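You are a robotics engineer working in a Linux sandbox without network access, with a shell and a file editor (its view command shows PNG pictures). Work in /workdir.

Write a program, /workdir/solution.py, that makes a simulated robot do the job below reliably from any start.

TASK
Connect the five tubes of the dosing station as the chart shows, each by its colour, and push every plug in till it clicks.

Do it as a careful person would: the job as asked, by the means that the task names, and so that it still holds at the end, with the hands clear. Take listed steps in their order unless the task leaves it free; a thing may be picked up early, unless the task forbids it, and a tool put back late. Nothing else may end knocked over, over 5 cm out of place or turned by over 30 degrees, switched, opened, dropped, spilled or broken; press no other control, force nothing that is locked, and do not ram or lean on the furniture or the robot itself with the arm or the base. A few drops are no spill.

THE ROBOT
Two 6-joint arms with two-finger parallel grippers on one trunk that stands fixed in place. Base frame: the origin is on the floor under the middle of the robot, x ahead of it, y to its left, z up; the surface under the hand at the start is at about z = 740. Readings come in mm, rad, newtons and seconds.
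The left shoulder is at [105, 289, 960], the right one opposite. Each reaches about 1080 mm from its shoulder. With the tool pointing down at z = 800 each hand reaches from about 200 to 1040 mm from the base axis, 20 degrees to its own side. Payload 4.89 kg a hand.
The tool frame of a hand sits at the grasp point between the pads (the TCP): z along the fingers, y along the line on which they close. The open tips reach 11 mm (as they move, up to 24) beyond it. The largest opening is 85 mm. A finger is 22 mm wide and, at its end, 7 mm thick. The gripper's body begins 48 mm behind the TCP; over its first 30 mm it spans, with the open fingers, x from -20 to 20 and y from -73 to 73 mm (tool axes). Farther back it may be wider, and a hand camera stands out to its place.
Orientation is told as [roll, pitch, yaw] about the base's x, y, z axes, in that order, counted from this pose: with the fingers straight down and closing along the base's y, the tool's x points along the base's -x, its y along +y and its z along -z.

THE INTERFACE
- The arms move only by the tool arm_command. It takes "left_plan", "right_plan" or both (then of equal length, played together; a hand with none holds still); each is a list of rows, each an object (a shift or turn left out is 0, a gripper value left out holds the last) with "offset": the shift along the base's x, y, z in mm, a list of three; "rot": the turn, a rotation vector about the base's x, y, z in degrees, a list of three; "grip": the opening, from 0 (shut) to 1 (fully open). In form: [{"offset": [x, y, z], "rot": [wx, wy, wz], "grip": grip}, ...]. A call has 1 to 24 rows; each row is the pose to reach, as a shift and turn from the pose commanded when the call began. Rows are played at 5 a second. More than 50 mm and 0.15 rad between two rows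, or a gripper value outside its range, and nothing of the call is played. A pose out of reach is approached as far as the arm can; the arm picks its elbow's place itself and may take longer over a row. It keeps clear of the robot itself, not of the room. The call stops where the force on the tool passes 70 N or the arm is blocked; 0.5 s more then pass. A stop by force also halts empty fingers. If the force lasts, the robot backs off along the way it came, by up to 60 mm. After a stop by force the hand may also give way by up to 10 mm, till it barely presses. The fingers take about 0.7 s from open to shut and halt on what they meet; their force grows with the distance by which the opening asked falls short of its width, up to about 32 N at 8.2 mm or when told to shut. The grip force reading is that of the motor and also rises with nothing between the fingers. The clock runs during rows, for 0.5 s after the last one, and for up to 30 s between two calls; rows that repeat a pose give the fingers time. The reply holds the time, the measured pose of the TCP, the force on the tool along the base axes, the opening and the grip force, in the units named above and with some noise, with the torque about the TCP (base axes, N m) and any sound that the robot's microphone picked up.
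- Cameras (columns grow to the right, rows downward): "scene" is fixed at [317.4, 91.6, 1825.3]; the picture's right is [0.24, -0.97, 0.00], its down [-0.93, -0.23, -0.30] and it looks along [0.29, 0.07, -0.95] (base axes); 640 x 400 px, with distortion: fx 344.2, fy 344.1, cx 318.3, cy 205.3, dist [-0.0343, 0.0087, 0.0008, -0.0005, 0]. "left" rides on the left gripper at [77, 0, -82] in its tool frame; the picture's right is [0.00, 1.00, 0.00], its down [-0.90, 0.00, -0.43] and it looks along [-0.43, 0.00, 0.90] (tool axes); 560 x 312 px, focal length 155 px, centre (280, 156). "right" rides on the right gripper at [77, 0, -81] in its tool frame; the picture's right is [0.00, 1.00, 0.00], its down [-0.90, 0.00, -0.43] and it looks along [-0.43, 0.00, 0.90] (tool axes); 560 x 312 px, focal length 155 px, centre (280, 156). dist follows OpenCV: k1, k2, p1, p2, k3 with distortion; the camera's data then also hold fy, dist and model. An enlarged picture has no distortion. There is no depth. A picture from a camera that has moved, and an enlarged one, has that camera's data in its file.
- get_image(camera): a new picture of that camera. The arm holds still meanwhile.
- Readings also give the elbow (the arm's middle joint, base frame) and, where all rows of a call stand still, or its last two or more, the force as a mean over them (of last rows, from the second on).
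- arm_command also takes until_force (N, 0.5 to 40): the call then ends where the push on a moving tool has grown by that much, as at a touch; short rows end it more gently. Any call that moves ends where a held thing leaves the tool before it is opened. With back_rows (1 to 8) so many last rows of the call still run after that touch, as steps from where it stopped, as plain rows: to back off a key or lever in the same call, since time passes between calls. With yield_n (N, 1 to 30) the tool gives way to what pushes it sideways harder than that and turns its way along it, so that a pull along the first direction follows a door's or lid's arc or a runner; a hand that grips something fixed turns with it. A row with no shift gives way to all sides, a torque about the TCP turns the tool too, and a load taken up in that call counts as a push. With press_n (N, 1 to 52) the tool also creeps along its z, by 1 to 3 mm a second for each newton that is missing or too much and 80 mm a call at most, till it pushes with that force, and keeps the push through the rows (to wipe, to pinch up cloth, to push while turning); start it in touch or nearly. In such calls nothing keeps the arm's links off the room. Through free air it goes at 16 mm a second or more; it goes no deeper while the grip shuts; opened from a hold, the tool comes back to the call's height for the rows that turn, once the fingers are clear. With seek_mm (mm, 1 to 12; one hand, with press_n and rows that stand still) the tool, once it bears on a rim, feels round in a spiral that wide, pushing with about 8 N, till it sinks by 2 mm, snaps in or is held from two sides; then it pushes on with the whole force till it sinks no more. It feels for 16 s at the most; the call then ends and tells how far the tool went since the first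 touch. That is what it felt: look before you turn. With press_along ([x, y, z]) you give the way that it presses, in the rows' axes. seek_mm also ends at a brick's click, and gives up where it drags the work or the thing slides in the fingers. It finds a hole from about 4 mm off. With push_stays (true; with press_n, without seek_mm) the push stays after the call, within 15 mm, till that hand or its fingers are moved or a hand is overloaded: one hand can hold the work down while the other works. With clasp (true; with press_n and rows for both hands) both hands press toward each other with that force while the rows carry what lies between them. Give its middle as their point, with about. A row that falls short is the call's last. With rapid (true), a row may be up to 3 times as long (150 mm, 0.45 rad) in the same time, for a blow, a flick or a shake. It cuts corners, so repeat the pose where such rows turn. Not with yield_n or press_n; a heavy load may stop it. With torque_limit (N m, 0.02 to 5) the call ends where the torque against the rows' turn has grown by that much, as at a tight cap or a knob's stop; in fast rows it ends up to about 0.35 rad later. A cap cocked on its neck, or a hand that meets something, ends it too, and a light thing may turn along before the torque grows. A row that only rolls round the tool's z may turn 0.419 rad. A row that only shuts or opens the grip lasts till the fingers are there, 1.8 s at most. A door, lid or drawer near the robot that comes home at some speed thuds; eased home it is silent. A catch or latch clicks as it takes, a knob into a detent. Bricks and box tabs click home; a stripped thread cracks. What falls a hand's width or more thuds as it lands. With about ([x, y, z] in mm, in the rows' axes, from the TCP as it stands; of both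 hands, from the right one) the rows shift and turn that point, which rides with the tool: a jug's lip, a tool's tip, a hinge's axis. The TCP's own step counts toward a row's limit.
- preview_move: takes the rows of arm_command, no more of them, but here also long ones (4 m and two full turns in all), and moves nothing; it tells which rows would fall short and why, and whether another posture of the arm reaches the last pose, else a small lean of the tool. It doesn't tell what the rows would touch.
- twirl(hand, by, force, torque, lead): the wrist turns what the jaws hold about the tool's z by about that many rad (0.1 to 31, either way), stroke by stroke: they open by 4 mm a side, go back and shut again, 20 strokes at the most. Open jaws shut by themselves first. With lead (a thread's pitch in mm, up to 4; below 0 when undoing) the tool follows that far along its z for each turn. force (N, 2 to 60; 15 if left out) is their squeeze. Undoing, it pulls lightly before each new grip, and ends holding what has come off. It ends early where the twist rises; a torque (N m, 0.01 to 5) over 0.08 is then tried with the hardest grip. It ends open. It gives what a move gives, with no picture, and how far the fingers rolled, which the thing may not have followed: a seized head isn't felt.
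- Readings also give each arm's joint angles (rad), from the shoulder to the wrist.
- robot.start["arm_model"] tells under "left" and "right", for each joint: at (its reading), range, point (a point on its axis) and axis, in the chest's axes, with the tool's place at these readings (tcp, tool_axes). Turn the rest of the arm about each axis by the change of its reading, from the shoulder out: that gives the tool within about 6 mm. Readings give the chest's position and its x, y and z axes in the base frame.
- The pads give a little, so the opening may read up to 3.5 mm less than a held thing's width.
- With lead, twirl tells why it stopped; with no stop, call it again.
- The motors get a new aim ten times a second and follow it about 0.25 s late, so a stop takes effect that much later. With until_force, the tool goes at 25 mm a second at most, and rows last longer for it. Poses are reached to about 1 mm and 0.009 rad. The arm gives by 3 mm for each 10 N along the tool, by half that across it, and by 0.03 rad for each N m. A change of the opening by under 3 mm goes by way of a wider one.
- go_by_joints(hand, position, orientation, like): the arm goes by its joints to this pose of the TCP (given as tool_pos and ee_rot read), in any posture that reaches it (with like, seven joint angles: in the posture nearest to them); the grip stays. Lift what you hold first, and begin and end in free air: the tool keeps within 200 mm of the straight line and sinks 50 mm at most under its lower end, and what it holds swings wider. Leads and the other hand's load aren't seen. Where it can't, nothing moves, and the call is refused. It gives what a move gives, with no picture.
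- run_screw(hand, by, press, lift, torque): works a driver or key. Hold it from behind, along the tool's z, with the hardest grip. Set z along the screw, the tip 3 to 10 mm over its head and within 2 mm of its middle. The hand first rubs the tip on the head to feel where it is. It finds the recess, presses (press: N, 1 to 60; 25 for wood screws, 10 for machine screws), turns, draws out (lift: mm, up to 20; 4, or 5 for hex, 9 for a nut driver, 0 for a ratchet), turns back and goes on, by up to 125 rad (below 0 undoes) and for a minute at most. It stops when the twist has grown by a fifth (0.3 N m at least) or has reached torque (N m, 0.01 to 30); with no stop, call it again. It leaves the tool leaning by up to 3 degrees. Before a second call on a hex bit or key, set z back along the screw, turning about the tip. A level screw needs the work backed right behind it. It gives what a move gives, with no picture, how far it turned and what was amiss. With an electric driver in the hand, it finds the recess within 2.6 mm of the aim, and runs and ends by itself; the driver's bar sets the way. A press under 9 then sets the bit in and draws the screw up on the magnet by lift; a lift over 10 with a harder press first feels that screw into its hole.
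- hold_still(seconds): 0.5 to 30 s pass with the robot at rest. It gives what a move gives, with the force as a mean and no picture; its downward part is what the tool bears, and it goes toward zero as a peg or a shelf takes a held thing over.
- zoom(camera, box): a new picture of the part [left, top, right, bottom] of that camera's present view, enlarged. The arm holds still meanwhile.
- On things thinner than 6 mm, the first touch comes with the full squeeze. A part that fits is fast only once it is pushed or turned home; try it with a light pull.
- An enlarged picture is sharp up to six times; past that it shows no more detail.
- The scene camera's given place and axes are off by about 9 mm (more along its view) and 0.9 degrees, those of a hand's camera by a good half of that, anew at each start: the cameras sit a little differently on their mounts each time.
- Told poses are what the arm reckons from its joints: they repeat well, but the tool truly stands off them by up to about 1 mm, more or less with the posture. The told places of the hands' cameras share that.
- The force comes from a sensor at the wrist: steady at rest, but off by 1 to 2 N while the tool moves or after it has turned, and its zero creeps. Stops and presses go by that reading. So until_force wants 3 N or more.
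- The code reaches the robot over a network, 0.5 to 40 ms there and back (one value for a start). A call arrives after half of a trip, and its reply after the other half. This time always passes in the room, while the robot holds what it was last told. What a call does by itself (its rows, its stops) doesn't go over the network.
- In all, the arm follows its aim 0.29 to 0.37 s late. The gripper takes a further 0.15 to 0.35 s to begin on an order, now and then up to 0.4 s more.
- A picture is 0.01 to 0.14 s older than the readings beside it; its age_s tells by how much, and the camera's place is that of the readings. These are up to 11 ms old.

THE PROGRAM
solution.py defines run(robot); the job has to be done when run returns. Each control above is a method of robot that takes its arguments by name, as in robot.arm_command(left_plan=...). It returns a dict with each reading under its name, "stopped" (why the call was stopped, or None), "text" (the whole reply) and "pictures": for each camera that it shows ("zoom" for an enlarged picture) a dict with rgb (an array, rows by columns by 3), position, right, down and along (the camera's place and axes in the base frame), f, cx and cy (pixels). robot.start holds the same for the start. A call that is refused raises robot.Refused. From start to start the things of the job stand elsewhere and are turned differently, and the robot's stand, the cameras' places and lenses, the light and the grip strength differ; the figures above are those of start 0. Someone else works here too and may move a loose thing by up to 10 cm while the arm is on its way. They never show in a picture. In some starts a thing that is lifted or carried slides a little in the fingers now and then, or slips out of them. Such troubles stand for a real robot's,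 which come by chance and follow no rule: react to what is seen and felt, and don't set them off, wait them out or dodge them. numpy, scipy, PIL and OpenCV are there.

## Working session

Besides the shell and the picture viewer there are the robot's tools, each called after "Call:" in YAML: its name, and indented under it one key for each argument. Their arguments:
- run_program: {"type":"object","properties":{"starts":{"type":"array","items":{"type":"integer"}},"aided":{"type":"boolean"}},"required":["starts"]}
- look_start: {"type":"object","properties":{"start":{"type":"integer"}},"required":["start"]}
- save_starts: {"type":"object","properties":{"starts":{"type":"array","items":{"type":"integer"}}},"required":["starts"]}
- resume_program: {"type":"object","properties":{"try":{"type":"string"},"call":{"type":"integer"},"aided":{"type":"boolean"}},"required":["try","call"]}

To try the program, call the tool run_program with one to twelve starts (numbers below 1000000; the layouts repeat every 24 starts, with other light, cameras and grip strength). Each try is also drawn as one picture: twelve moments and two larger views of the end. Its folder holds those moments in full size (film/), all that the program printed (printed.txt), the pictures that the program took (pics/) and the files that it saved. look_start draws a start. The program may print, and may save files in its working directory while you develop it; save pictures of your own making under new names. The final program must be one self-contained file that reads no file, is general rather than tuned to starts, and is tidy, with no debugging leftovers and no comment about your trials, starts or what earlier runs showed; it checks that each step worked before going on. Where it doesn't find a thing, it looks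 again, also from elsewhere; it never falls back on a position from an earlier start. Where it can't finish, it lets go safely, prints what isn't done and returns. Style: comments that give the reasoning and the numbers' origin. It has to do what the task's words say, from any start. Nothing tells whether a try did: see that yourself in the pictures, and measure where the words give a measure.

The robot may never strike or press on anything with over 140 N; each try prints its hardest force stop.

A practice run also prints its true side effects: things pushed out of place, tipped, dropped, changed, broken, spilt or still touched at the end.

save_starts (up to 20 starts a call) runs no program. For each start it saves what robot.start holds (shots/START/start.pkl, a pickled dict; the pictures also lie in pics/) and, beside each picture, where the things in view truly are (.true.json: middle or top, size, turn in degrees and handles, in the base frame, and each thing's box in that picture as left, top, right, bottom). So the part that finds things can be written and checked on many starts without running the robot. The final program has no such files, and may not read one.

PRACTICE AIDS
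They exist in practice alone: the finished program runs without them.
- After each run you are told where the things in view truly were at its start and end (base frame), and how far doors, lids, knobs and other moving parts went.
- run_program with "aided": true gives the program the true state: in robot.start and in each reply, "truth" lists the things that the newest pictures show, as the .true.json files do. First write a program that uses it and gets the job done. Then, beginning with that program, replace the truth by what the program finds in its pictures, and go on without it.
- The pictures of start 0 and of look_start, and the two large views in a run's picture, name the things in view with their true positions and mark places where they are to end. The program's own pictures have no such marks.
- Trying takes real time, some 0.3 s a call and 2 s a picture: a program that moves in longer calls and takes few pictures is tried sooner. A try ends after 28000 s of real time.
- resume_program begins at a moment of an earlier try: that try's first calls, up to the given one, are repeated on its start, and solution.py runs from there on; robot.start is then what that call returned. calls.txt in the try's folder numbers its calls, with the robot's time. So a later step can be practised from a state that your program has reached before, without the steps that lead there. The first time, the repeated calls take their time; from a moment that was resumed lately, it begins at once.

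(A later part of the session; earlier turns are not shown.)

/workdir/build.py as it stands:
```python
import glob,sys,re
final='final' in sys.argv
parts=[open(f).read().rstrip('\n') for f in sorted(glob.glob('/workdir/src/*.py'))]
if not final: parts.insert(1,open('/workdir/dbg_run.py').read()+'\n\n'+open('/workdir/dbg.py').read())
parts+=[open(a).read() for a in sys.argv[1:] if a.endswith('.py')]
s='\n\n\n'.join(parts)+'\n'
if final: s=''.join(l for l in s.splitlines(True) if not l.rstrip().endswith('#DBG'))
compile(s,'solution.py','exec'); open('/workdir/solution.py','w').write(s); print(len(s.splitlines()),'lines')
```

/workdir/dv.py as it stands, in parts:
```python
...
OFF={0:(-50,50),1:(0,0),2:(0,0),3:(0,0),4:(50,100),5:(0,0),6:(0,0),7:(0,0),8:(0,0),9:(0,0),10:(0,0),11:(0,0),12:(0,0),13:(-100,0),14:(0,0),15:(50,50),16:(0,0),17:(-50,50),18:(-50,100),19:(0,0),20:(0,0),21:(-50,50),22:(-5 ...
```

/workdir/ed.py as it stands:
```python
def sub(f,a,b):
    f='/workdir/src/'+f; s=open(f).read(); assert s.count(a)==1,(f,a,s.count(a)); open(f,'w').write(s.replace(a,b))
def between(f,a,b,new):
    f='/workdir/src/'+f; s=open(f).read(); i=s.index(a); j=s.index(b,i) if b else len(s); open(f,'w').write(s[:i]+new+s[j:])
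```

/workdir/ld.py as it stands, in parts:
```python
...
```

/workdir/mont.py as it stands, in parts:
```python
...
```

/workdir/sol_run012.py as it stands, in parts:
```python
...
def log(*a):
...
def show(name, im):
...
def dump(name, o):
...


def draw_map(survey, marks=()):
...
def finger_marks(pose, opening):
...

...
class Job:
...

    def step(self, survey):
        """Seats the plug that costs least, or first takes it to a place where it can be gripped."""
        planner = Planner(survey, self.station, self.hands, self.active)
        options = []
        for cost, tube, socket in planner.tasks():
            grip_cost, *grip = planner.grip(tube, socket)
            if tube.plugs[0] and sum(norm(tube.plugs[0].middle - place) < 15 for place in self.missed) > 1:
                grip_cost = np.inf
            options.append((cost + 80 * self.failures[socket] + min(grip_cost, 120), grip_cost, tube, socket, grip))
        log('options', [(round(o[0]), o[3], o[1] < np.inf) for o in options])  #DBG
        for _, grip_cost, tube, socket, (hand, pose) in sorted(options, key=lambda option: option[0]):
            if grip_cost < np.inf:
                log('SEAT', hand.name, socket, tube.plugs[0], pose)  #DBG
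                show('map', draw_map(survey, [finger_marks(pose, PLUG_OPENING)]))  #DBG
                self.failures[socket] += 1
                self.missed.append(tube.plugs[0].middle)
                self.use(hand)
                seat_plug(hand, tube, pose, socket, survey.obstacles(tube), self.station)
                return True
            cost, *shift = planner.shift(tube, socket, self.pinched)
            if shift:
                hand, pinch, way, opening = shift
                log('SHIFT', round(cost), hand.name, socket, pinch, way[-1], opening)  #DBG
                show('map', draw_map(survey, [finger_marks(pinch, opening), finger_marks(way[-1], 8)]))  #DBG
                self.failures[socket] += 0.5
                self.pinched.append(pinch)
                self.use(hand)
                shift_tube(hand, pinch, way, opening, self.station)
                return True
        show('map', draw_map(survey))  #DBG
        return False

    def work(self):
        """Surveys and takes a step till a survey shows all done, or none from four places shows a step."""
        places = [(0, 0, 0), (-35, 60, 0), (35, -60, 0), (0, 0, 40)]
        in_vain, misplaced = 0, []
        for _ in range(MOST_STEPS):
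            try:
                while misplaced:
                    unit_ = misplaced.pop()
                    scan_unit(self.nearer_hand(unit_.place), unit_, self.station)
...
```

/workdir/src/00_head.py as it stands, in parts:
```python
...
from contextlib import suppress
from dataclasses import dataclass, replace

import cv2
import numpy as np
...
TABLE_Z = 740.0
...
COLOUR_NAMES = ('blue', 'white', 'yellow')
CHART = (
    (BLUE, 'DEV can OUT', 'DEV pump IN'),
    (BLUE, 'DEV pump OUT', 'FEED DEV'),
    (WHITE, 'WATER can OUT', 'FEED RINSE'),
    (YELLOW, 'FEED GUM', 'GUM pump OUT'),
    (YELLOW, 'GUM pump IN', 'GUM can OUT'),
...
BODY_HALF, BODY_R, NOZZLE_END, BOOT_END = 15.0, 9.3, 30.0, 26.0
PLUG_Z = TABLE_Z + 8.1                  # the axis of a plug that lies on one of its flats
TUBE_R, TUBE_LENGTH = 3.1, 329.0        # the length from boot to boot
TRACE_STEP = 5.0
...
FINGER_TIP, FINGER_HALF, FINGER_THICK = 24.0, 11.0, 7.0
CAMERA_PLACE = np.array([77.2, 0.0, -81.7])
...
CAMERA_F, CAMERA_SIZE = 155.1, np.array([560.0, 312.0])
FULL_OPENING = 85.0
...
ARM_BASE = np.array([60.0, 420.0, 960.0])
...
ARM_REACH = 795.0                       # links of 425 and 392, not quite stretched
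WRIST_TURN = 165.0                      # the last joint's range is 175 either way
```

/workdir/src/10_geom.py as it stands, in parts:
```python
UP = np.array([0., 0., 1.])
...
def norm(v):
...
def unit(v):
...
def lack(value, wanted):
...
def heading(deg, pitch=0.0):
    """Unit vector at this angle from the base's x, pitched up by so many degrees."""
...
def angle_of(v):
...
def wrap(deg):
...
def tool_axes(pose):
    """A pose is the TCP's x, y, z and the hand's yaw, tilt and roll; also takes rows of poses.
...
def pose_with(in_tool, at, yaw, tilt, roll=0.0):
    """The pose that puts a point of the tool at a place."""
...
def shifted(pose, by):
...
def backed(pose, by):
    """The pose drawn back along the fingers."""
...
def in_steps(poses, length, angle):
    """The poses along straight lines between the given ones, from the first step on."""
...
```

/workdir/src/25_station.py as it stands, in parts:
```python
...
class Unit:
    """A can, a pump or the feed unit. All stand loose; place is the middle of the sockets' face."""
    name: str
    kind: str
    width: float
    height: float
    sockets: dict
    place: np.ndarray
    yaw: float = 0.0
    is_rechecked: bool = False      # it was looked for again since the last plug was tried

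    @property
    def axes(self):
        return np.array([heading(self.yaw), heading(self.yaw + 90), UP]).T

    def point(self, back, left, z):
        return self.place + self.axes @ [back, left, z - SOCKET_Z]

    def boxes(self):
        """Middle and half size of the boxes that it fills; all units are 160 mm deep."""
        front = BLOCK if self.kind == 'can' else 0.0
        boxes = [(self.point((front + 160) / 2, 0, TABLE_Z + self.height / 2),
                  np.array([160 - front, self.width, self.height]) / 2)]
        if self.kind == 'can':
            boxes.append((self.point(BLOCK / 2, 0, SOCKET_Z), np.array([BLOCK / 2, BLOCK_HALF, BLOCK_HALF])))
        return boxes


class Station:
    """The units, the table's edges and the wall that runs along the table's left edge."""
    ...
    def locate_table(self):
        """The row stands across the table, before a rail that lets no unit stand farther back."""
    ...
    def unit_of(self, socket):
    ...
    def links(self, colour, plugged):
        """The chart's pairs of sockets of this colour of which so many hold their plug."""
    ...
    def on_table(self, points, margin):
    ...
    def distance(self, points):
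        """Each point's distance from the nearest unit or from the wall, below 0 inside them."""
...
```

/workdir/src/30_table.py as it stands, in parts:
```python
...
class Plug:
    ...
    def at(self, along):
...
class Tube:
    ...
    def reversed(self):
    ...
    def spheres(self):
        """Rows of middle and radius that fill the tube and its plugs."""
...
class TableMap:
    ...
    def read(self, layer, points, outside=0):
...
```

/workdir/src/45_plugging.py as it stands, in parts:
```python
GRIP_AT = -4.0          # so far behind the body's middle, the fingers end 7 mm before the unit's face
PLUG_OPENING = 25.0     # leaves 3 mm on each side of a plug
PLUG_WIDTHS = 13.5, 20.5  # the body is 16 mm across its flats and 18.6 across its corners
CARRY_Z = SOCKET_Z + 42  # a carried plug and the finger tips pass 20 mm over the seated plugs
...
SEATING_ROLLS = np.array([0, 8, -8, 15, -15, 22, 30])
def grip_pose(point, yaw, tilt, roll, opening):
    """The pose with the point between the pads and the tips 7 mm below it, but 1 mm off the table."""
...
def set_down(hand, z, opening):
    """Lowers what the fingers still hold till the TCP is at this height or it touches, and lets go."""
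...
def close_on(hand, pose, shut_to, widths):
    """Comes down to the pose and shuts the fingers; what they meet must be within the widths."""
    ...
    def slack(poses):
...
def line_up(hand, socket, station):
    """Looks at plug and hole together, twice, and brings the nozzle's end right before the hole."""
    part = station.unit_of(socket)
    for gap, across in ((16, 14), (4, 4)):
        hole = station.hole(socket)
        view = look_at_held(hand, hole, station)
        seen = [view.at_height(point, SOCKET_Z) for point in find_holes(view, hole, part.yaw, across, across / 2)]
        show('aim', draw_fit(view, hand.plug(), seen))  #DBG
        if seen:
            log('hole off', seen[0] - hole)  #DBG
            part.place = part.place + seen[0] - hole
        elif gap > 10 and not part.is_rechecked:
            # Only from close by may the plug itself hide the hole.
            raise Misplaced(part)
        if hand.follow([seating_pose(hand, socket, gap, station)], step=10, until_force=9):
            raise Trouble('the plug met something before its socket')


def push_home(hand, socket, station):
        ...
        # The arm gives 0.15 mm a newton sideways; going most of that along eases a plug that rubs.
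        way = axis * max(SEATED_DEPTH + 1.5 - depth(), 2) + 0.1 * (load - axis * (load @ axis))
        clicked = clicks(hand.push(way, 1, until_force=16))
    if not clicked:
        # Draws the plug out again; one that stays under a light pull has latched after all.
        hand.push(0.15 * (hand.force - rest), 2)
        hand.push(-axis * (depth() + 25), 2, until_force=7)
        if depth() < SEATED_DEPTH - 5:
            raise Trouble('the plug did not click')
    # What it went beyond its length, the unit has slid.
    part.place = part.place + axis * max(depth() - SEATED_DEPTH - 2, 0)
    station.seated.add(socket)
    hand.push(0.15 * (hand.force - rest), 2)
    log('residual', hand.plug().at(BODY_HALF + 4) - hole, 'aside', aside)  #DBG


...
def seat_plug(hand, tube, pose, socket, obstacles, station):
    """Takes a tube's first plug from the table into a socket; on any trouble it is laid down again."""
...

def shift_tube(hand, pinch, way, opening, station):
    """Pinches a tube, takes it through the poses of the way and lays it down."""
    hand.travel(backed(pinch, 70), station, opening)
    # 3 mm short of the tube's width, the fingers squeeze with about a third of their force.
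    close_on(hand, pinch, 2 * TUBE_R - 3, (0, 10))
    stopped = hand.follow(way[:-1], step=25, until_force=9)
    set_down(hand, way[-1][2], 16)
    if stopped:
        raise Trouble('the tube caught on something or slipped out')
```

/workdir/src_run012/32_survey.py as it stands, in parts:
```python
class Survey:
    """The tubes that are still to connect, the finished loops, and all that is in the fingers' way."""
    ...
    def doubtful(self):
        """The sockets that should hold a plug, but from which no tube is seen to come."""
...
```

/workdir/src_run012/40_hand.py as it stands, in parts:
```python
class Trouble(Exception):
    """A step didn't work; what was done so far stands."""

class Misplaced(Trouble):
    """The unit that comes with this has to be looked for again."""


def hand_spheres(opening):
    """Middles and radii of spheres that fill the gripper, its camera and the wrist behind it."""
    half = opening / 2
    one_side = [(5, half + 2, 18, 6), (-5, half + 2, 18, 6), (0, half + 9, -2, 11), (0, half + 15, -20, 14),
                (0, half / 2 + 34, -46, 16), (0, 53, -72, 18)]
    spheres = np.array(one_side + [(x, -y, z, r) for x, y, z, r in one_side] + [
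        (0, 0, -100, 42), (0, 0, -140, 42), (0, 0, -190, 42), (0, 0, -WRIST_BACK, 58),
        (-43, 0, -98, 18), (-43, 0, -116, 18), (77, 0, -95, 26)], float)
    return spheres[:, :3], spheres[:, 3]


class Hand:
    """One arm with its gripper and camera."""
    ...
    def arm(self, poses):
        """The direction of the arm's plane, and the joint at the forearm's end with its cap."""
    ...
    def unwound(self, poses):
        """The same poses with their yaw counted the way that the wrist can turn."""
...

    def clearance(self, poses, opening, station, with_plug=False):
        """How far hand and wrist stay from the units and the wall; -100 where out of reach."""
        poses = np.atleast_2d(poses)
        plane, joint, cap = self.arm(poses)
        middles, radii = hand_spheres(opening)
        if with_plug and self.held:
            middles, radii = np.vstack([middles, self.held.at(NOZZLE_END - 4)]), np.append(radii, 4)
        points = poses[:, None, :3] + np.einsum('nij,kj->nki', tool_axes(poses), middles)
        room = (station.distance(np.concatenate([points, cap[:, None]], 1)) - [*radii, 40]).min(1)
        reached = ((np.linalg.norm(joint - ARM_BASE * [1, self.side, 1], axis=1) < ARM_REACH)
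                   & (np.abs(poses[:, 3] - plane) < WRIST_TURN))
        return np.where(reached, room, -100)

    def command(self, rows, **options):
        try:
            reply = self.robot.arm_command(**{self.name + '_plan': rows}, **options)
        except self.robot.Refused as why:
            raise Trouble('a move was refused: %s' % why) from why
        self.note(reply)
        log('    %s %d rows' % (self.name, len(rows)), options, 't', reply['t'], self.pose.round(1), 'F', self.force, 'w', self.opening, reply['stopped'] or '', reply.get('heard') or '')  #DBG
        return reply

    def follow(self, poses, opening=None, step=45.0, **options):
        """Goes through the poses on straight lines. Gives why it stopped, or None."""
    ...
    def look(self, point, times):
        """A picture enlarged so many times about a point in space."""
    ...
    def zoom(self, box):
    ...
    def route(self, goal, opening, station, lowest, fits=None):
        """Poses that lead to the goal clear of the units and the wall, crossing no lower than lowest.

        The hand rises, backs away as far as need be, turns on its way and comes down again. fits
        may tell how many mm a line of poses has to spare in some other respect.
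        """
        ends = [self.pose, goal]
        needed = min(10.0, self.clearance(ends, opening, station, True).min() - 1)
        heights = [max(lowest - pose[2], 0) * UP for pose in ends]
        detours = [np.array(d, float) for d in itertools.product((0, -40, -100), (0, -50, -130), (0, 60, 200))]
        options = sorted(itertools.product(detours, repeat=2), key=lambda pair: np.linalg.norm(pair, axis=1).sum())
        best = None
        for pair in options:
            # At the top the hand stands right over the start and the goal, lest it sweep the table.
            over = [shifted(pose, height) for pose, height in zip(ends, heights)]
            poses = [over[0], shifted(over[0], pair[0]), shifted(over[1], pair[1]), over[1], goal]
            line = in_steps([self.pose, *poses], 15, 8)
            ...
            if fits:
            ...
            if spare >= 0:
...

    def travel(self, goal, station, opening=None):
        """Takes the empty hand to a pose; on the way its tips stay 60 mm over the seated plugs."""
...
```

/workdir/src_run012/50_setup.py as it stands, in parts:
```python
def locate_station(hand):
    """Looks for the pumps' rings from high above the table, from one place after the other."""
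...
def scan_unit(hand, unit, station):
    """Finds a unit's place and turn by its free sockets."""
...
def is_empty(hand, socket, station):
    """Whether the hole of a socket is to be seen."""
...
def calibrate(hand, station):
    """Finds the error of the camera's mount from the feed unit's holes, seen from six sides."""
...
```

```bash
cd /workdir; cat > t_r.py <<'E'
exec(open('ld.py').read())
import dv
for off in sorted(set(dv.OFF.values())):
    for side in (1,-1):
        h=Hand.__new__(Hand); h.side=side
        r=[]
        for aside in [(0, 0, 0), (-35, 60, 0), (35, -60, 0), (0, 0, 40)]:
            eye=np.add([740+off[0]-220,134+off[1],TABLE_Z+450],aside)
            p=h.unwound(pose_with(CAMERA_PLACE,eye,0,0))
            r.append(norm(h.arm(p)[1]-ARM_BASE*[1,side,1]))
        print(off,side,np.array(r))
E
python t_r.py; grep -n "stopped on" -B3 runs/012_start111/log.txt | cut -c1-200 | head -20;  grep -n "stopped on" -B3 runs/012_start100/log.txt | cut -c1-200 | head -5
```

```text
(-100, 0) 1 [562.43 518.58 610.82 590.89]
(-100, 0) -1 [709.83 734.03 690.92 732.59]
(-50, 50) 1 [576.66 535.32 622.63 604.45]
(-50, 50) -1 [770.51 794.57 751.39 791.53]
(-50, 100) 1 [561.73 524.18 604.39 590.22]
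(-50, 100) -1 [805.34 831.73 783.59 825.47]
(0, 0) 1 [629.31 583.8  678.59 654.87]
(0, 0) -1 [766.74 785.63 753.02 787.85]
(50, 50) 1 [648.98 606.22 695.67 673.8 ]
(50, 50) -1 [829.26 848.27 815.07 848.82]
(50, 100) 1 [635.25 595.92 678.91 660.58]
(50, 100) -1 [862.07 883.5  845.22 880.9 ]
363- 1103     right 2 rows {} t 519.1 [ 760.  -172.   810.4   -1.6    5.5    0.2] F [-0.1 -0.2  0.1] w 28.1  
364- 1104     right 2 rows {} t 520.1 [ 753.  -172.2  880.5   -1.6    5.6    0.2] F [-0.1  0.1 -0.8] w 28.1  
365- 1107     right 11 rows {} t 523.0 [ 647.1  173.2 1101.4   -0.1    0.6    0.1] F [-0.3  0.   0.2] w 28.1  
366: 1107 TROUBLE the right hand was stopped on its way
367- 1107     right 1 rows {} t 523.9 [ 646.1  173.5 1102.4   -0.2    0.4    0.3] F [-0.2 -0.1 -0.2] w 28.1  
368: 1107 TROUBLE the right hand was stopped on its way
--
400- 1187     right 2 rows {} t 565.4 [767.8 -71.7 807.9  -0.1   8.5  -0.2] F [-0.2  0.  -0.1] w 28.1  
401- 1188     right 2 rows {} t 566.4 [759.2 -71.4 876.8  -0.2   9.   -0.4] F [ 0.5 -0.1 -0.6] w 28.1  
402- 1191     right 9 rows {} t 569.1 [ 647.8  173.1 1100.6    0.     0.5    0.4] F [ 0.1 -0.2 -0.3] w 28.1  
403: 1191 TROUBLE the right hand was stopped on its way
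404- 1192     right 1 rows {} t 570.0 [ 647.9  173.1 1100.5   -0.1    0.4    0.4] F [ 0.1 -0.2 -0.3] w 28.1  
405: 1192 TROUBLE the right hand was stopped on its way
339- 1059     right 2 rows {} t 506.8 [ 726.2 -111.2  808.    -5.4   10.5    0.3] F [ 0.5  0.  -0.3] w 27.9  
340- 1060     right 2 rows {} t 507.9 [ 715.4 -110.5  876.8   -5.4   10.5    0.4] F [ 0.7 -0.3 -0.4] w 27.9  
341- 1063     right 11 rows {} t 510.7 [ 655.   187.  1078.1   -0.5    1.8    0.1] F [ 0.3 -0.3 -0.2] w 27.9  
342: 1063 TROUBLE the right hand was stopped on its way
343- 1063     right 2 rows {} t 511.6 [ 654.4  188.4 1078.4   -0.5    1.8    0.1] F [-0.1  0.  -0.4] w 27.9  
```

```bash
cd /workdir; cat > t_r.py <<'E'
exec(open('ld.py').read())
import dv
for off in sorted(set(dv.OFF.values())):
    st=Station(np.array([740+off[0],130+off[1]]))
    for side in (1,-1):
        h=Hand.__new__(Hand); h.side=side; h.held=None
        r=[];c=[]
        feed=st.units['FEED']
        for eye, *angles in (((-230, 0, 110), 0, 35, 0), ((-190, -50, 130), 45, 25, 0), ((-190, 0, 170), 0, 5, 0),
                         ((-190, 50, 130), -45, 25, 0), ((-170, 0, 110), 0, 30, 25), ((-170, 0, 110), 0, 30, -25),
                         ((-200, -30, 120), 25, 25, 15), ((-200, 30, 120), -25, 25, -15)):
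            p=h.unwound(pose_with(CAMERA_PLACE, feed.place + eye, *angles))
            r.append(norm(h.arm(p)[1]-ARM_BASE*[1,side,1])); c.append(h.clearance(p,85,st)[0])
        print(off,side,np.round(r),np.round(c))
E
python t_r.py
```

```text
(-100, 0) 1 [374. 459. 482. 395. 474. 385. 479. 386.] [102.  73.  96.  73.  43.  43.  76.  76.]
(-100, 0) -1 [488. 495. 578. 570. 483. 586. 483. 593.] [102.  73.  96.  73.  43.  43.  76.  76.]
(-50, 50) 1 [378. 463. 495. 409. 477. 402. 481. 404.] [102.  73.  96.  73.  43.  43.  76.  76.]
(-50, 50) -1 [558. 566. 647. 640. 555. 657. 555. 662.] [102.  73.  96.  73.  43.  43.  76.  76.]
(-50, 100) 1 [348. 433. 472. 386. 447. 380. 450. 382.] [102.  73.  96.  73.  43.  43.  76.  76.]
(-50, 100) -1 [600. 604. 684. 680. 593. 698. 593. 704.] [102.  73.  96.  73.  43.  43.  76.  76.]
(0, 0) 1 [450. 533. 562. 478. 548. 472. 552. 472.] [102.  73.  96.  73.  43.  43.  76.  76.]
(0, 0) -1 [550. 566. 648. 632. 557. 649. 557. 654.] [102.  73.  96.  73.  43.  43.  76.  76.]
(50, 50) 1 [462. 544. 581. 498. 559. 495. 561. 496.] [102.  73.  96.  73.  43.  43.  76.  76.]
(50, 50) -1 [622. 637. 718. 703. 629. 720. 628. 724.] [102.  73.  96.  73.  43.  43.  76.  76.]
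(50, 100) 1 [437. 518. 561. 479. 533. 477. 535. 478.] [102.  73.  96.  73.  43.  43.  76.  76.]
(50, 100) -1 [660. 672. 752. 740. 663. 758. 662. 763.] [102.  73.  96.  73.  43.  43.  76.  76.]
```

```bash
cd /workdir; cat > src/60_job.py <<'E'
MOST_STEPS = 50     # ten plugs, and several tries for each
# Where a survey shows no step to take, the next one is made from a place a little aside.
SURVEY_PLACES = ((0, 0, 0), (-35, 60, 0), (35, -60, 0), (0, 0, 40))


class Job:
    """The two hands take turns: one works while the other rests out of its way."""

    def __init__(self, robot):
        self.left, self.right = self.hands = Hand(robot, 'left'), Hand(robot, 'right')
        self.active = self.left
        self.station = None
        # What was tried before costs more, so that a step that fails is followed by another one.
        self.tries = Counter()      # by socket
        self.gripped_at, self.pinched_at = [], []

    def rest_pose(self, hand):
        """High up at its own side, clear of the wall and of the other arm's work."""
        return np.array([400, 380, 1120, 0, 0, 0.] if hand is self.left else [420, -480, 1100, 0, 0, 0.])

    def use(self, hand):
        if hand is not self.active:
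            self.active.travel(self.rest_pose(self.active), self.station)
            self.active = hand
        return hand

    def use_nearer(self, point):
        return self.use(self.left if point[1] > -30 else self.right)

    def set_up(self):
        """Finds the station, calibrates both cameras and finds each unit's sockets."""
        if self.right.follow([shifted(self.right.pose, 60 * UP), self.rest_pose(self.right)], FULL_OPENING):
            raise Trouble('the right hand was stopped on its way')
        self.station = station = locate_station(self.left)
        for hand, names in ((self.right, ('GUM pump', 'GUM can')), (self.left, ('WATER can', 'DEV pump', 'DEV can'))):
            self.use(hand).grip(FULL_OPENING)
            calibrate(hand, station)
            for name in names:
                scan_unit(hand, station.units[name], station)
                station.locate_table()
        log('edges', station.front, station.left, station.right)  #DBG

    def find_lost_units(self):
        for part in self.station.units.values():
            if part.is_lost:
                part.is_lost, part.is_rechecked = False, True
                scan_unit(self.use_nearer(part.place), part, self.station)

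    def survey(self, aside):
        """Four enlarged pictures from 450 mm up cover the table at about 1 mm a pixel."""
        station = self.station
        eye = np.add([station.face - 220, (station.left + station.right) / 2, TABLE_Z + 450], aside)
        pose = pose_with(CAMERA_PLACE, eye, 0, 0)
        hand = self.use(max((self.active, *self.hands), key=lambda hand: hand.reaches(pose)))
        hand.travel(pose, station)
        width, height = CAMERA_SIZE / 3
        views = [hand.zoom([x, y, x + width, y + height]) for y in (5, 100) for x in (285 - width, 275)]
        dump('survey', (station, views))  #DBG
        return Survey(views, station)

    def plugs_hold(self, survey):
        """Looks closely at each socket whose tube wasn't seen; one that is empty has to be done again."""
        station = self.station
        log('doubtful', survey.doubtful(), 'loops', [round(loop.cost) for loop in survey.loops])  #DBG
        empty = {socket for socket in survey.doubtful()
                 if is_empty(self.use_nearer(station.hole(socket)), socket, station)}
        station.seated -= empty
        return not empty

    def choose_step(self, survey):
        """Seating the plug that costs least, or first taking it to where it can be gripped; else None."""
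        planner = Planner(survey, self.station, self.hands, self.active)
        options = []
        for cost, tube, socket in planner.tasks():
            grip_cost, grip = planner.grip(tube, socket, self.gripped_at)
            # A plug that has to be shifted first costs about as much as two tubes lying on it.
            options.append((cost + 80 * self.tries[socket] + min(grip_cost, 120), tube, socket, grip))
        log('options', [(round(o[0]), o[2], bool(o[3])) for o in options])  #DBG
        for _, tube, socket, grip in sorted(options, key=lambda option: option[0]):
            if grip:
                log('SEAT', grip[0].name, socket, tube.plugs[0], grip[1])  #DBG
                show('map', draw_map(survey, [finger_marks(grip[1], PLUG_OPENING)]))  #DBG
                self.tries[socket] += 1
                self.gripped_at.append(tube.plugs[0].middle)
                return partial(seat_plug, self.use(grip[0]), tube, grip[1], socket, survey.obstacles(tube))
            shift = planner.shift(tube, socket, self.pinched_at)
            if shift:
                log('SHIFT', round(shift.cost), shift.hand.name, socket, shift.pose, shift.way[-1], shift.opening)  #DBG
                show('map', draw_map(survey, [finger_marks(shift.pose, shift.opening), finger_marks(shift.way[-1], 8)]))  #DBG
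                self.tries[socket] += 0.5
                self.pinched_at.append(shift.pose[:3])
                return partial(shift_tube, self.use(shift.hand), shift)
        show('map', draw_map(survey))  #DBG
        return None

    def work(self):
        """Surveys and takes a step till a survey shows all done, or none from any place shows a step."""
        places = list(SURVEY_PLACES)
        for _ in range(MOST_STEPS):
            if not places:
                return
            try:
                self.find_lost_units()
                survey = self.survey(places.pop(0))
                if self.plugs_hold(survey):
                    step = self.choose_step(survey)
                    places = list(SURVEY_PLACES) if step else places if self.undone() else []
                    if step:
                        step(self.station)
            except Trouble as trouble:
                log('TROUBLE', trouble)  #DBG
                print(f'Looking again, since {trouble}.')

    def undone(self):
        seated = self.station.seated if self.station else set()
        return [f'the {COLOUR_NAMES[colour]} tube from {left} to {right}' for colour, left, right in CHART
                if not seated.issuperset((left, right))]


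def run(robot):
    job = Job(robot)
    try:
        job.set_up()
        job.work()
        job.active.travel(job.rest_pose(job.active), job.station)
    except Trouble as trouble:
        print(f'Stopped, since {trouble}.')
    print('Not connected: ' + '; '.join(job.undone()) + '.' if job.undone() else 'All five tubes are connected.')
E
cat > src/55_plan.py <<'E'
SURE_LEAD = 8.0     # as much as a line costs that strays from its tube for 20 mm
TUBE_OPENING = 16.0  # leaves 5 mm on each side of a tube


@dataclass
class Pinch:
    """A grip on a tube at an index of its path, askew by so many degrees, and the way to take it."""
    cost: float
    index: int
    hand: Hand
    pose: np.ndarray
    opening: float
    skew: float
    way: list = None


def finger_room(poses, opening, spheres):
    """How far spheres stay from the fingers, and from the space between them, on the way down."""
    x, y, z = np.einsum('nkj,nji->ink', spheres[None, :, :3] - poses[:, None, :3], tool_axes(poses))
    radii = spheres[:, 3]
    # From 6 mm above their tips on the fingers thicken. A tube in the air gives way to them.
    half = opening / 2 + FINGER_THICK + 0.5 * lack(z - radii / 2, FINGER_TIP - 6) - 8 * (spheres[:, 2] > PLUG_Z + 17)
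    return np.min(np.hypot(lack(FINGER_HALF, np.abs(x)), lack(half, np.abs(y))) - radii, 1, initial=50)


def only_if(condition, cost):
    return np.where(condition, cost, np.inf)


def all_pairings(*values):
    """One array for each of the lists, which together hold every way to pick one value from each."""
    return [column.ravel() for column in np.meshgrid(*values, indexing='ij')]


class Planner:
    """Chooses the next step from a survey.

    Costs are reckoned as mm of way, and inf means that it can't be done. Their weights only rank
    the choices: room for the hand first, then an upright hand, then a short way.
    """

    def __init__(self, survey, station, hands, active):
        self.survey, self.station, self.hands, self.active = survey, station, hands, active

    def tasks(self):
        """Each plug that may go next: its cost, its tube with that plug first, and its socket."""
        station = self.station
        for colour in COLOURS:
            tubes = [tube for tube in self.survey.tubes if tube.colour == colour]
            # A half-done tube comes before a new one, while nothing has been laid over it.
            for link in station.links(colour, 1):
                for tube in tubes:
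                    if tube.plugs[0].socket in link:
                        yield -400, tube.reversed(), link[1 - link.index(tube.plugs[0].socket)]
            # The left tube takes the left pair of sockets and its left plug the left one: nothing crosses.
            loose = sorted((tube for tube in tubes if not tube.plugs[0].socket), key=lambda t: -t.path[:, 1].mean())
            for tube, link in zip(loose, station.links(colour, 0)):
                from_left = tube if tube.path[0, 1] > tube.path[-1, 1] else tube.reversed()
                for turned, socket in zip((from_left, from_left.reversed()), link):
                    yield self.opening_cost(turned, link, socket), turned, socket

    def opening_cost(self, tube, link, socket):
        """The cost of beginning a link. The finished loop will hang over 190 mm of table before its sockets."""
        face, holes = self.station.face, [self.station.hole(name) for name in link]
        buried = sum(plug.middle[0] > face - 210 and holes[1][1] - 30 < plug.middle[1] < holes[0][1] + 30
                     for other in self.survey.tubes if set(other.plugs) != set(tube.plugs)
                     for plug in other.plugs if plug and not plug.socket)
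        # A tube that is pulled trails behind; one that is pushed bulges and shoves its far plug.
        pushed = lack(norm(self.station.hole(socket) - tube.path[-1]), 0.9 * TUBE_LENGTH)
        # One that hangs over the table's edge may slide off at a touch; a seated plug secures it.
        hangs = not self.station.on_table(tube.spheres(), 4 if all(tube.plugs) else 45).all()
        return (face - tube.path[:, 0].mean()) + 60 * tube.cover + 30 * buried + 1.2 * pushed - 500 * hangs

    def hands_for(self, socket):
        """The hands that reach a socket, each with the cost of using it."""
        hole, yaw = self.station.hole(socket), self.station.unit_of(socket).yaw
        for hand in self.hands:
            # The pads are 19 mm before the face when the plug is home, and 70 mm at the first look.
            poses = [hand.unwound(grip_pose(hole - way * heading(yaw), yaw, 15, SEATING_ROLLS, PLUG_OPENING))
                     for way in (19, 70)]
            if np.min([hand.clearance(pose, PLUG_OPENING, self.station) for pose in poses], 0).max() > 0:
                yield hand, 10 * (hand is not self.active) + 0.1 * lack(hand.side * hole[1], 0)

    def room(self, hand, poses, opening):
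        """The hand's room from the station while it comes down to each of the poses."""
        return np.min([hand.clearance(backed(poses, by), opening, self.station) for by in (0, 55, 110)], 0)

    def grip(self, tube, socket, tried_at):
        """The cost of the best way to grip a tube's first plug, and its hand and pose or None."""
        plug, best = tube.plugs[0], (np.inf, None)
        if plug is None or sum(norm(plug.middle - place) < 15 for place in tried_at) > 1:
            return best
        # A latched plug can't be taken back, so it must be sure that this one is the anchor's partner.
        if tube.anchor and tube.lead < SURE_LEAD:
            return best
        # Leaning back by 10 degrees or more keeps the gripper's body off the units later.
        tilts, rolls = all_pairings((10, 17, 24), (0, -5, 5))
        for hand, cost in self.hands_for(socket):
            poses = hand.unwound(grip_pose(plug.at(GRIP_AT), plug.yaw, tilts, rolls, PLUG_OPENING))
            room = self.room(hand, poses, PLUG_OPENING)
            free = finger_room(poses, PLUG_OPENING, self.survey.obstacles(tube))
            costs = only_if((room > 3) & (free > 0),
                            cost + tilts - 10 + 6 * np.abs(rolls) + 3 * lack(room, 10) + 10 * lack(free, 4))
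            if costs.min() < best[0]:
                best = costs.min(), (hand, poses[np.argmin(costs)])
        return best

    def pinches(self, tube, tried_at):
        """The best Pinch of each hand at each point of the tube; the nearer to its first plug the better."""
        # Within 110 mm of a socket the tube is too high for the pads.
        indices = np.arange(3, len(tube.path) - (22 if tube.anchor else 4), 2)
        if not len(indices):
            return []
        index, flip, tilt, roll = all_pairings(indices, (0, 180), (0, -8, 8), (0, -5, 5))
        points = tube.path[index] * [1, 1, 0] + (TABLE_Z + TUBE_R) * UP
        course = angle_of(tube.path[index - 2] - tube.path[index + 2])
        basic = (0.6 * TRACE_STEP * index + 2 * np.abs(tilt) + 8 * np.abs(roll)
                 + 60 * sum(norm((points - place)[:, :2]) < 25 for place in tried_at))
        obstacles, found = self.survey.obstacles(tube), {}
        # Fingers that come down askew need less room toward the station, and turn the tube as they shut.
        for hand, skew, spare in itertools.product(self.hands, (0, -20, 20, -40, 40), (0, 12)):
            opening = TUBE_OPENING + spare + 2 * FINGER_HALF * abs(np.tan(np.radians(skew)))
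            poses = hand.unwound(grip_pose(points, course + flip + skew, tilt, roll, opening))
            room, free = self.room(hand, poses, opening), finger_room(poses, opening, obstacles)
            costs = only_if((room > 3) & (free > 0) & self.station.on_table(points, 8),
                            basic + 0.6 * abs(skew) - spare + 3 * lack(room, 10) + 8 * lack(free, 5)
                            + 10 * (hand is not self.active))
            for k in np.flatnonzero(np.isfinite(costs)):
                if (index[k], hand) not in found or costs[k] < found[index[k], hand].cost:
                    found[index[k], hand] = Pinch(costs[k], index[k], hand, poses[k], opening, skew)
        return sorted(found.values(), key=lambda pinch: pinch.cost)

    def shift(self, tube, socket, tried_at):
        """The best Pinch with a way that takes a tube's first plug to a free place, or None."""
        shifts = (self.with_way(pinch, tube, socket) for pinch in self.pinches(tube, tried_at)[:8])
        return min(filter(None, shifts), key=lambda pinch: pinch.cost, default=None)

    def with_way(self, pinch, tube, socket):
        """Tries shifts of up to 180 mm for the one after which the plug is best gripped.

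        The tube is stiff enough that a short tail before the pinch keeps its shape in the air.
        """
        station, obstacles, path, hand = self.station, self.survey.obstacles(tube), tube.path, pinch.hand
        point, beyond = path[pinch.index], len(path) - 1 - pinch.index
        tail = BOOT_END + (TRACE_STEP * pinch.index if tube.plugs[0] else TUBE_LENGTH - TRACE_STEP * beyond)
        course = angle_of(path[pinch.index - 2] - path[pinch.index + 2])
        plug = tube.plugs[0] or Plug(tube.colour, point + tail * heading(course), course)
        # The tube swings about a point 50 mm from its far end, and bends by a third more as it does.
        pivot = path[min(max(len(path) - 11, pinch.index + 4), len(path) - 1)]
        *moves, extra = all_pairings(range(-180, 181, 15), range(-180, 181, 15), [0], (0, -30, 30))
        reach, ends = norm(point - pivot), point + np.transpose(moves)
        turn = 1.3 * wrap(angle_of(ends - pivot) - angle_of(point - pivot)) + extra
        # A tail of over 80 mm sags till its plug drags, which then points back to where it lay.
        swung, most = angle_of(plug.middle - point) + turn, 0.6 * max(tail - 80, 0)
        lag = np.clip(wrap(angle_of(plug.middle - ends) - swung), -most, most)
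        middles = ends + norm((plug.middle - point)[:2]) * heading(swung + lag)
        middles[:, 2], yaws = PLUG_Z, plug.yaw + turn + lag
        # A seated tube keeps 25 mm of slack. Two tubes that can't be told apart must be parted widely.
        longest = max(reach, TRACE_STEP * (beyond - 10) - 25) if tube.anchor else np.inf
        least = 80 if tube.anchor and tube.lead < SURE_LEAD else 25
        keep = (station.on_table(middles, 35) & station.on_table(ends, 15) & (norm(middles - plug.middle) > least)
                & (norm(ends - pivot) <= longest) & (np.abs(turn) < 120))
        if not keep.any():
            return None
        ends, turn, extra, middles, yaws = (values[keep] for values in (ends, turn, extra, middles, yaws))
        grips = grip_pose(middles + GRIP_AT * heading(yaws), yaws, 15, 0, PLUG_OPENING)
        room = np.max([self.room(user, user.unwound(grips), PLUG_OPENING) for user, _ in self.hands_for(socket)],
                      0, initial=-100)
        free = finger_room(grips, PLUG_OPENING, obstacles)
        goals = grip_pose(ends, pinch.pose[3] - pinch.skew + turn, *pinch.pose[4:], TUBE_OPENING)
        goals[:, 2] = pinch.pose[2] + 4
        # The longer the tail, the less sure is where its plug comes to lie, so the more room it wants.
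        costs = only_if((room > 3) & (free > 0) & (self.room(hand, goals, TUBE_OPENING) > 5),
                        0.3 * norm(ends - point) + 0.3 * np.abs(turn) + 0.5 * np.abs(extra)
                        + 4 * lack(room, 15 + 0.2 * tail) + 5 * lack(free, 10 + 0.1 * tail)
                        + 3 * lack(finger_room(goals, TUBE_OPENING, obstacles), 3)
                        + 2 * lack(middles[:, 0] - station.front, 60) + lack(norm(ends - pivot), reach - 20)
                        + 0.1 * norm(middles - station.hole(socket)))
        goal = goals[np.argmin(costs)]
        way = [shifted(pose, min(10 + 0.6 * tail, 65 if tube.anchor else 100) * UP) for pose in (pinch.pose, goal)]
        # What is lifted far must come nearer to the socket.
        tips = [pose[:3] - (FINGER_TIP - TUBE_R) * UP - pivot for pose in way]
        way = [shifted(pose, -unit(tip) * max(norm(tip) - longest - 10, 0)) for pose, tip in zip(way, tips)] + [goal]
        is_free = hand.clearance(in_steps([pinch.pose, *way], 15, 8), 8, station).min() > 0
        return replace(pinch, cost=pinch.cost + costs.min(), way=way) if is_free and costs.min() < np.inf else None
E
python - <<'E'
from ed import *
sub('00_head.py',"from dataclasses import dataclass, replace\n","from dataclasses import dataclass, replace\nfrom functools import partial\n")
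between('40_hand.py','class Misplaced','def hand_spheres','')
sub('25_station.py',"    is_rechecked: bool = False      # it was looked for again since the last plug was tried\n","    is_lost: bool = False           # a socket wasn't where it should be\n    is_rechecked: bool = False      # it was looked for again since the last push at it\n")
sub('45_plugging.py','''            raise Misplaced(part)
''','''            part.is_lost = True
            raise Trouble(f'the hole of {socket} is not where it was')
''')
sub('45_plugging.py','''            raise Trouble('the plug did not click')
''','''            part.is_lost = True
            raise Trouble('the plug did not click')
''')
sub('45_plugging.py','''    part = station.unit_of(socket)
    hole, axis, rest''','''    part = station.unit_of(socket)
    part.is_rechecked = False
    hole, axis, rest''')
between('45_plugging.py','def shift_tube',None,'''def shift_tube(hand, pinch, station):
    """Pinches a tube, takes it along the pinch's way and lays it down."""
    hand.travel(backed(pinch.pose, 70), station, pinch.opening)
    # 3 mm short of the tube's width, the fingers squeeze with about a third of their force.
    close_on(hand, pinch.pose, 2 * TUBE_R - 3, (0, 10))
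    stopped = hand.follow(pinch.way[:-1], step=25, until_force=9)
    set_down(hand, pinch.way[-1][2], TUBE_OPENING)
    if stopped:
        raise Trouble('the tube caught on something or slipped out')
''')
sub('55_plan.py',"TUBE_OPENING = 16.0  # leaves 5 mm on each side of a tube\n","")
sub('45_plugging.py',"PLUG_WIDTHS = 13.5","TUBE_OPENING = 16.0     # leaves 5 mm on each side of a tube\nPLUG_WIDTHS = 13.5")
between('40_hand.py','    def clearance(self','    def command(self','''    def reaches(self, poses):
        plane, joint, _ = self.arm(poses)
        return (norm(joint - ARM_BASE * [1, self.side, 1]) < ARM_REACH) & (np.abs(poses[..., 3] - plane) < WRIST_TURN)

    def clearance(self, poses, opening, station, with_plug=False):
        """How far hand and wrist stay from the units and the wall; -100 where out of reach."""
        poses = np.atleast_2d(poses)
        middles, radii = hand_spheres(opening)
        if with_plug and self.held:
            middles, radii = np.vstack([middles, self.held.at(NOZZLE_END - 4)]), np.append(radii, 4)
        points = poses[:, None, :3] + np.einsum('nij,kj->nki', tool_axes(poses), middles)
        cap = self.arm(poses)[2]
        room = (station.distance(np.concatenate([points, cap[:, None]], 1)) - [*radii, 40]).min(1)
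        return np.where(self.reaches(poses), room, -100)

''')
sub('40_hand.py','''        ends = [self.pose, goal]
''','''        if not self.reaches(goal):
            raise Trouble(f'the {self.name} hand does not reach that far')
        ends = [self.pose, goal]
''')
E
cat t_plan.py
```

```text
from ld import *
from mont import mont
import time,sys
class R:
    start={k+'_'+n:v for k in('left','right') for n,v in dict(tool_pos=[500,0,1100],ee_rot=[0,0,0],ft_force=[0,0,0],opening=85).items()}
ims=[]
for f in sys.argv[1:]:
    D=undump(f); st,V=D[:2]
    if not hasattr(st,'seated'): st.seated=set(D[2]) if len(D)==3 else set()
    S=Survey(V,st); H=Hand(R,'left'),Hand(R,'right'); P=Planner(S,st,H,H[0]); marks=[]; out=[]
    for c,tube,sock in P.tasks():
        g=P.grip(tube,sock)
        if g[1]: marks.append(finger_marks(g[2],25)); out.append('%d+%d%s'%(c,g[0],g[1].name[0]))
        else:
            t=time.time(); s=P.shift(tube,sock,[]); out.append('%d S%.0f(%.0fs)'%(c,s[0],time.time()-t))
            if len(s)>1: marks+=[np.vstack([finger_marks(s[2],s[4]),finger_marks(s[3][-1],1)])]
    print(f[5:-11],*out,sep=', ')
    ims.append(draw_map(S,marks))
mont(ims,'v/a.png',2,0.75)
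```

```bash
cd /workdir; python - <<'E'
from ed import *
sub('00_head.py',"from functools import partial\n","")
between('60_job.py','    def choose_step','    def undone','''    def step(self, survey):
        """Seats the plug that costs least, or first takes it to a place where it can be gripped."""
        planner = Planner(survey, self.station, self.hands, self.active)
        options = []
        for cost, tube, socket in planner.tasks():
            grip_cost, grip = planner.grip(tube, socket, self.gripped_at)
            # A plug that has to be shifted first costs about as much as two tubes lying on it.
            options.append((cost + 80 * self.tries[socket] + min(grip_cost, 120), tube, socket, grip))
        log('options', [(round(o[0]), o[2], bool(o[3])) for o in options])  #DBG
        for _, tube, socket, grip in sorted(options, key=lambda option: option[0]):
            pinch = None if grip else planner.shift(tube, socket, self.pinched_at)
            if grip or pinch:
                self.places = list(SURVEY_PLACES)
                self.tries[socket] += 1 if grip else 0.5
            if grip:
                hand, pose = grip
                log('SEAT', hand.name, socket, tube.plugs[0], pose)  #DBG
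                show('map', draw_map(survey, [finger_marks(pose, PLUG_OPENING)]))  #DBG
                self.gripped_at.append(tube.plugs[0].middle)
                seat_plug(self.use(hand), tube, pose, socket, survey.obstacles(tube), self.station)
                return
            if pinch:
                log('SHIFT', round(pinch.cost), pinch.hand.name, socket, pinch.pose, pinch.way[-1], pinch.opening)  #DBG
                show('map', draw_map(survey, [finger_marks(pinch.pose, pinch.opening), finger_marks(pinch.way[-1], 8)]))  #DBG
                self.pinched_at.append(pinch.pose[:3])
                shift_tube(self.use(pinch.hand), pinch, self.station)
                return
        show('map', draw_map(survey))  #DBG

    def work(self):
        """Surveys and takes a step till a survey shows all done, or none from any place shows a step."""
        for _ in range(MOST_STEPS):
            if not self.places:
                return
            try:
                self.find_lost_units()
                survey = self.survey(self.places.pop(0))
                if self.plugs_hold(survey):
                    if not self.undone():
                        return
                    self.step(survey)
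            except Trouble as trouble:
                log('TROUBLE', trouble)  #DBG
                print(f'Looking again, since {trouble}.')

''')
sub('60_job.py',"        self.station = None\n","        self.station = None\n        self.places = list(SURVEY_PLACES)   # those not yet used since the last step\n")
s=open('t_plan.py').read()
s=s.replace("    S=Survey(V,st)","    st.locate_table()\n    S=Survey(V,st)").replace("P.grip(tube,sock)","P.grip(tube,sock,[])").replace("finger_marks(g[2],25)","finger_marks(g[1][1],25)").replace("g[1].name[0]","g[1][0].name[0]")
s=s.replace("(c,s[0],time","(c,s.cost if s else -1,time").replace("if len(s)>1: marks+=[np.vstack([finger_marks(s[2],s[4]),finger_marks(s[3][-1],1)])]","if s: marks+=[np.vstack([finger_marks(s.pose,s.opening),finger_marks(s.way[-1],1)])]")
open('t_plan.py','w').write(s)
E
grep -n "SHIFT" -B6 runs/012_start104/log.txt | grep dump | head -3;  grep -n "SHIFT" -B6 runs/012_start107/log.txt | grep dump; ls runs/012_start102/*survey.pkl | tail -1
```

```text
74-  192    dump d007_survey
88-  246    dump d009_survey
102-  348    dump d011_survey
73-  195    dump d007_survey
154-  533    dump d021_survey
236-  799    dump d035_survey
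250-  868    dump d037_survey
264-  944    dump d039_survey
278- 1024    dump d041_survey
runs/012_start102/d065_survey.pkl
```

```bash
cd /workdir; python t_plan.py runs/012_start104/d007_survey.pkl runs/012_start104/d009_survey.pkl runs/012_start107/d035_survey.pkl runs/012_start107/d037_survey.pkl runs/012_start102/d065_survey.pkl runs/012_start112/d001_survey.pkl; python build.py
```

```text
012_start104/d007, 189+7l, 323 S76(5s), 201+0l, 144+45l, 321+0l, 345 S215(4s), -400 S224(1s), 294+0l, 255+6l
012_start104/d009, 189+7l, 324 S75(4s), 202+0l, 143+46l, 319+0l, 346 S210(3s), -400 S204(1s), 294+0l, 254+6l
012_start107/d035, -400 S339(1s), 270+0l, 270+0l, 314 S359(3s), 219+6l
012_start107/d037, -400 S298(1s), 270+0l, 270+0l, 317 S335(3s), 226+6l
012_start102/d065, -400 S150(1s)
012_start112/d001, 95 S119(3s), 279 S99(4s), 227+0l, 219 S45(5s), 249+0l, 249+0l, 334+0l, 108 S93(6s), 374+10r, 264+10r
1646 lines
```

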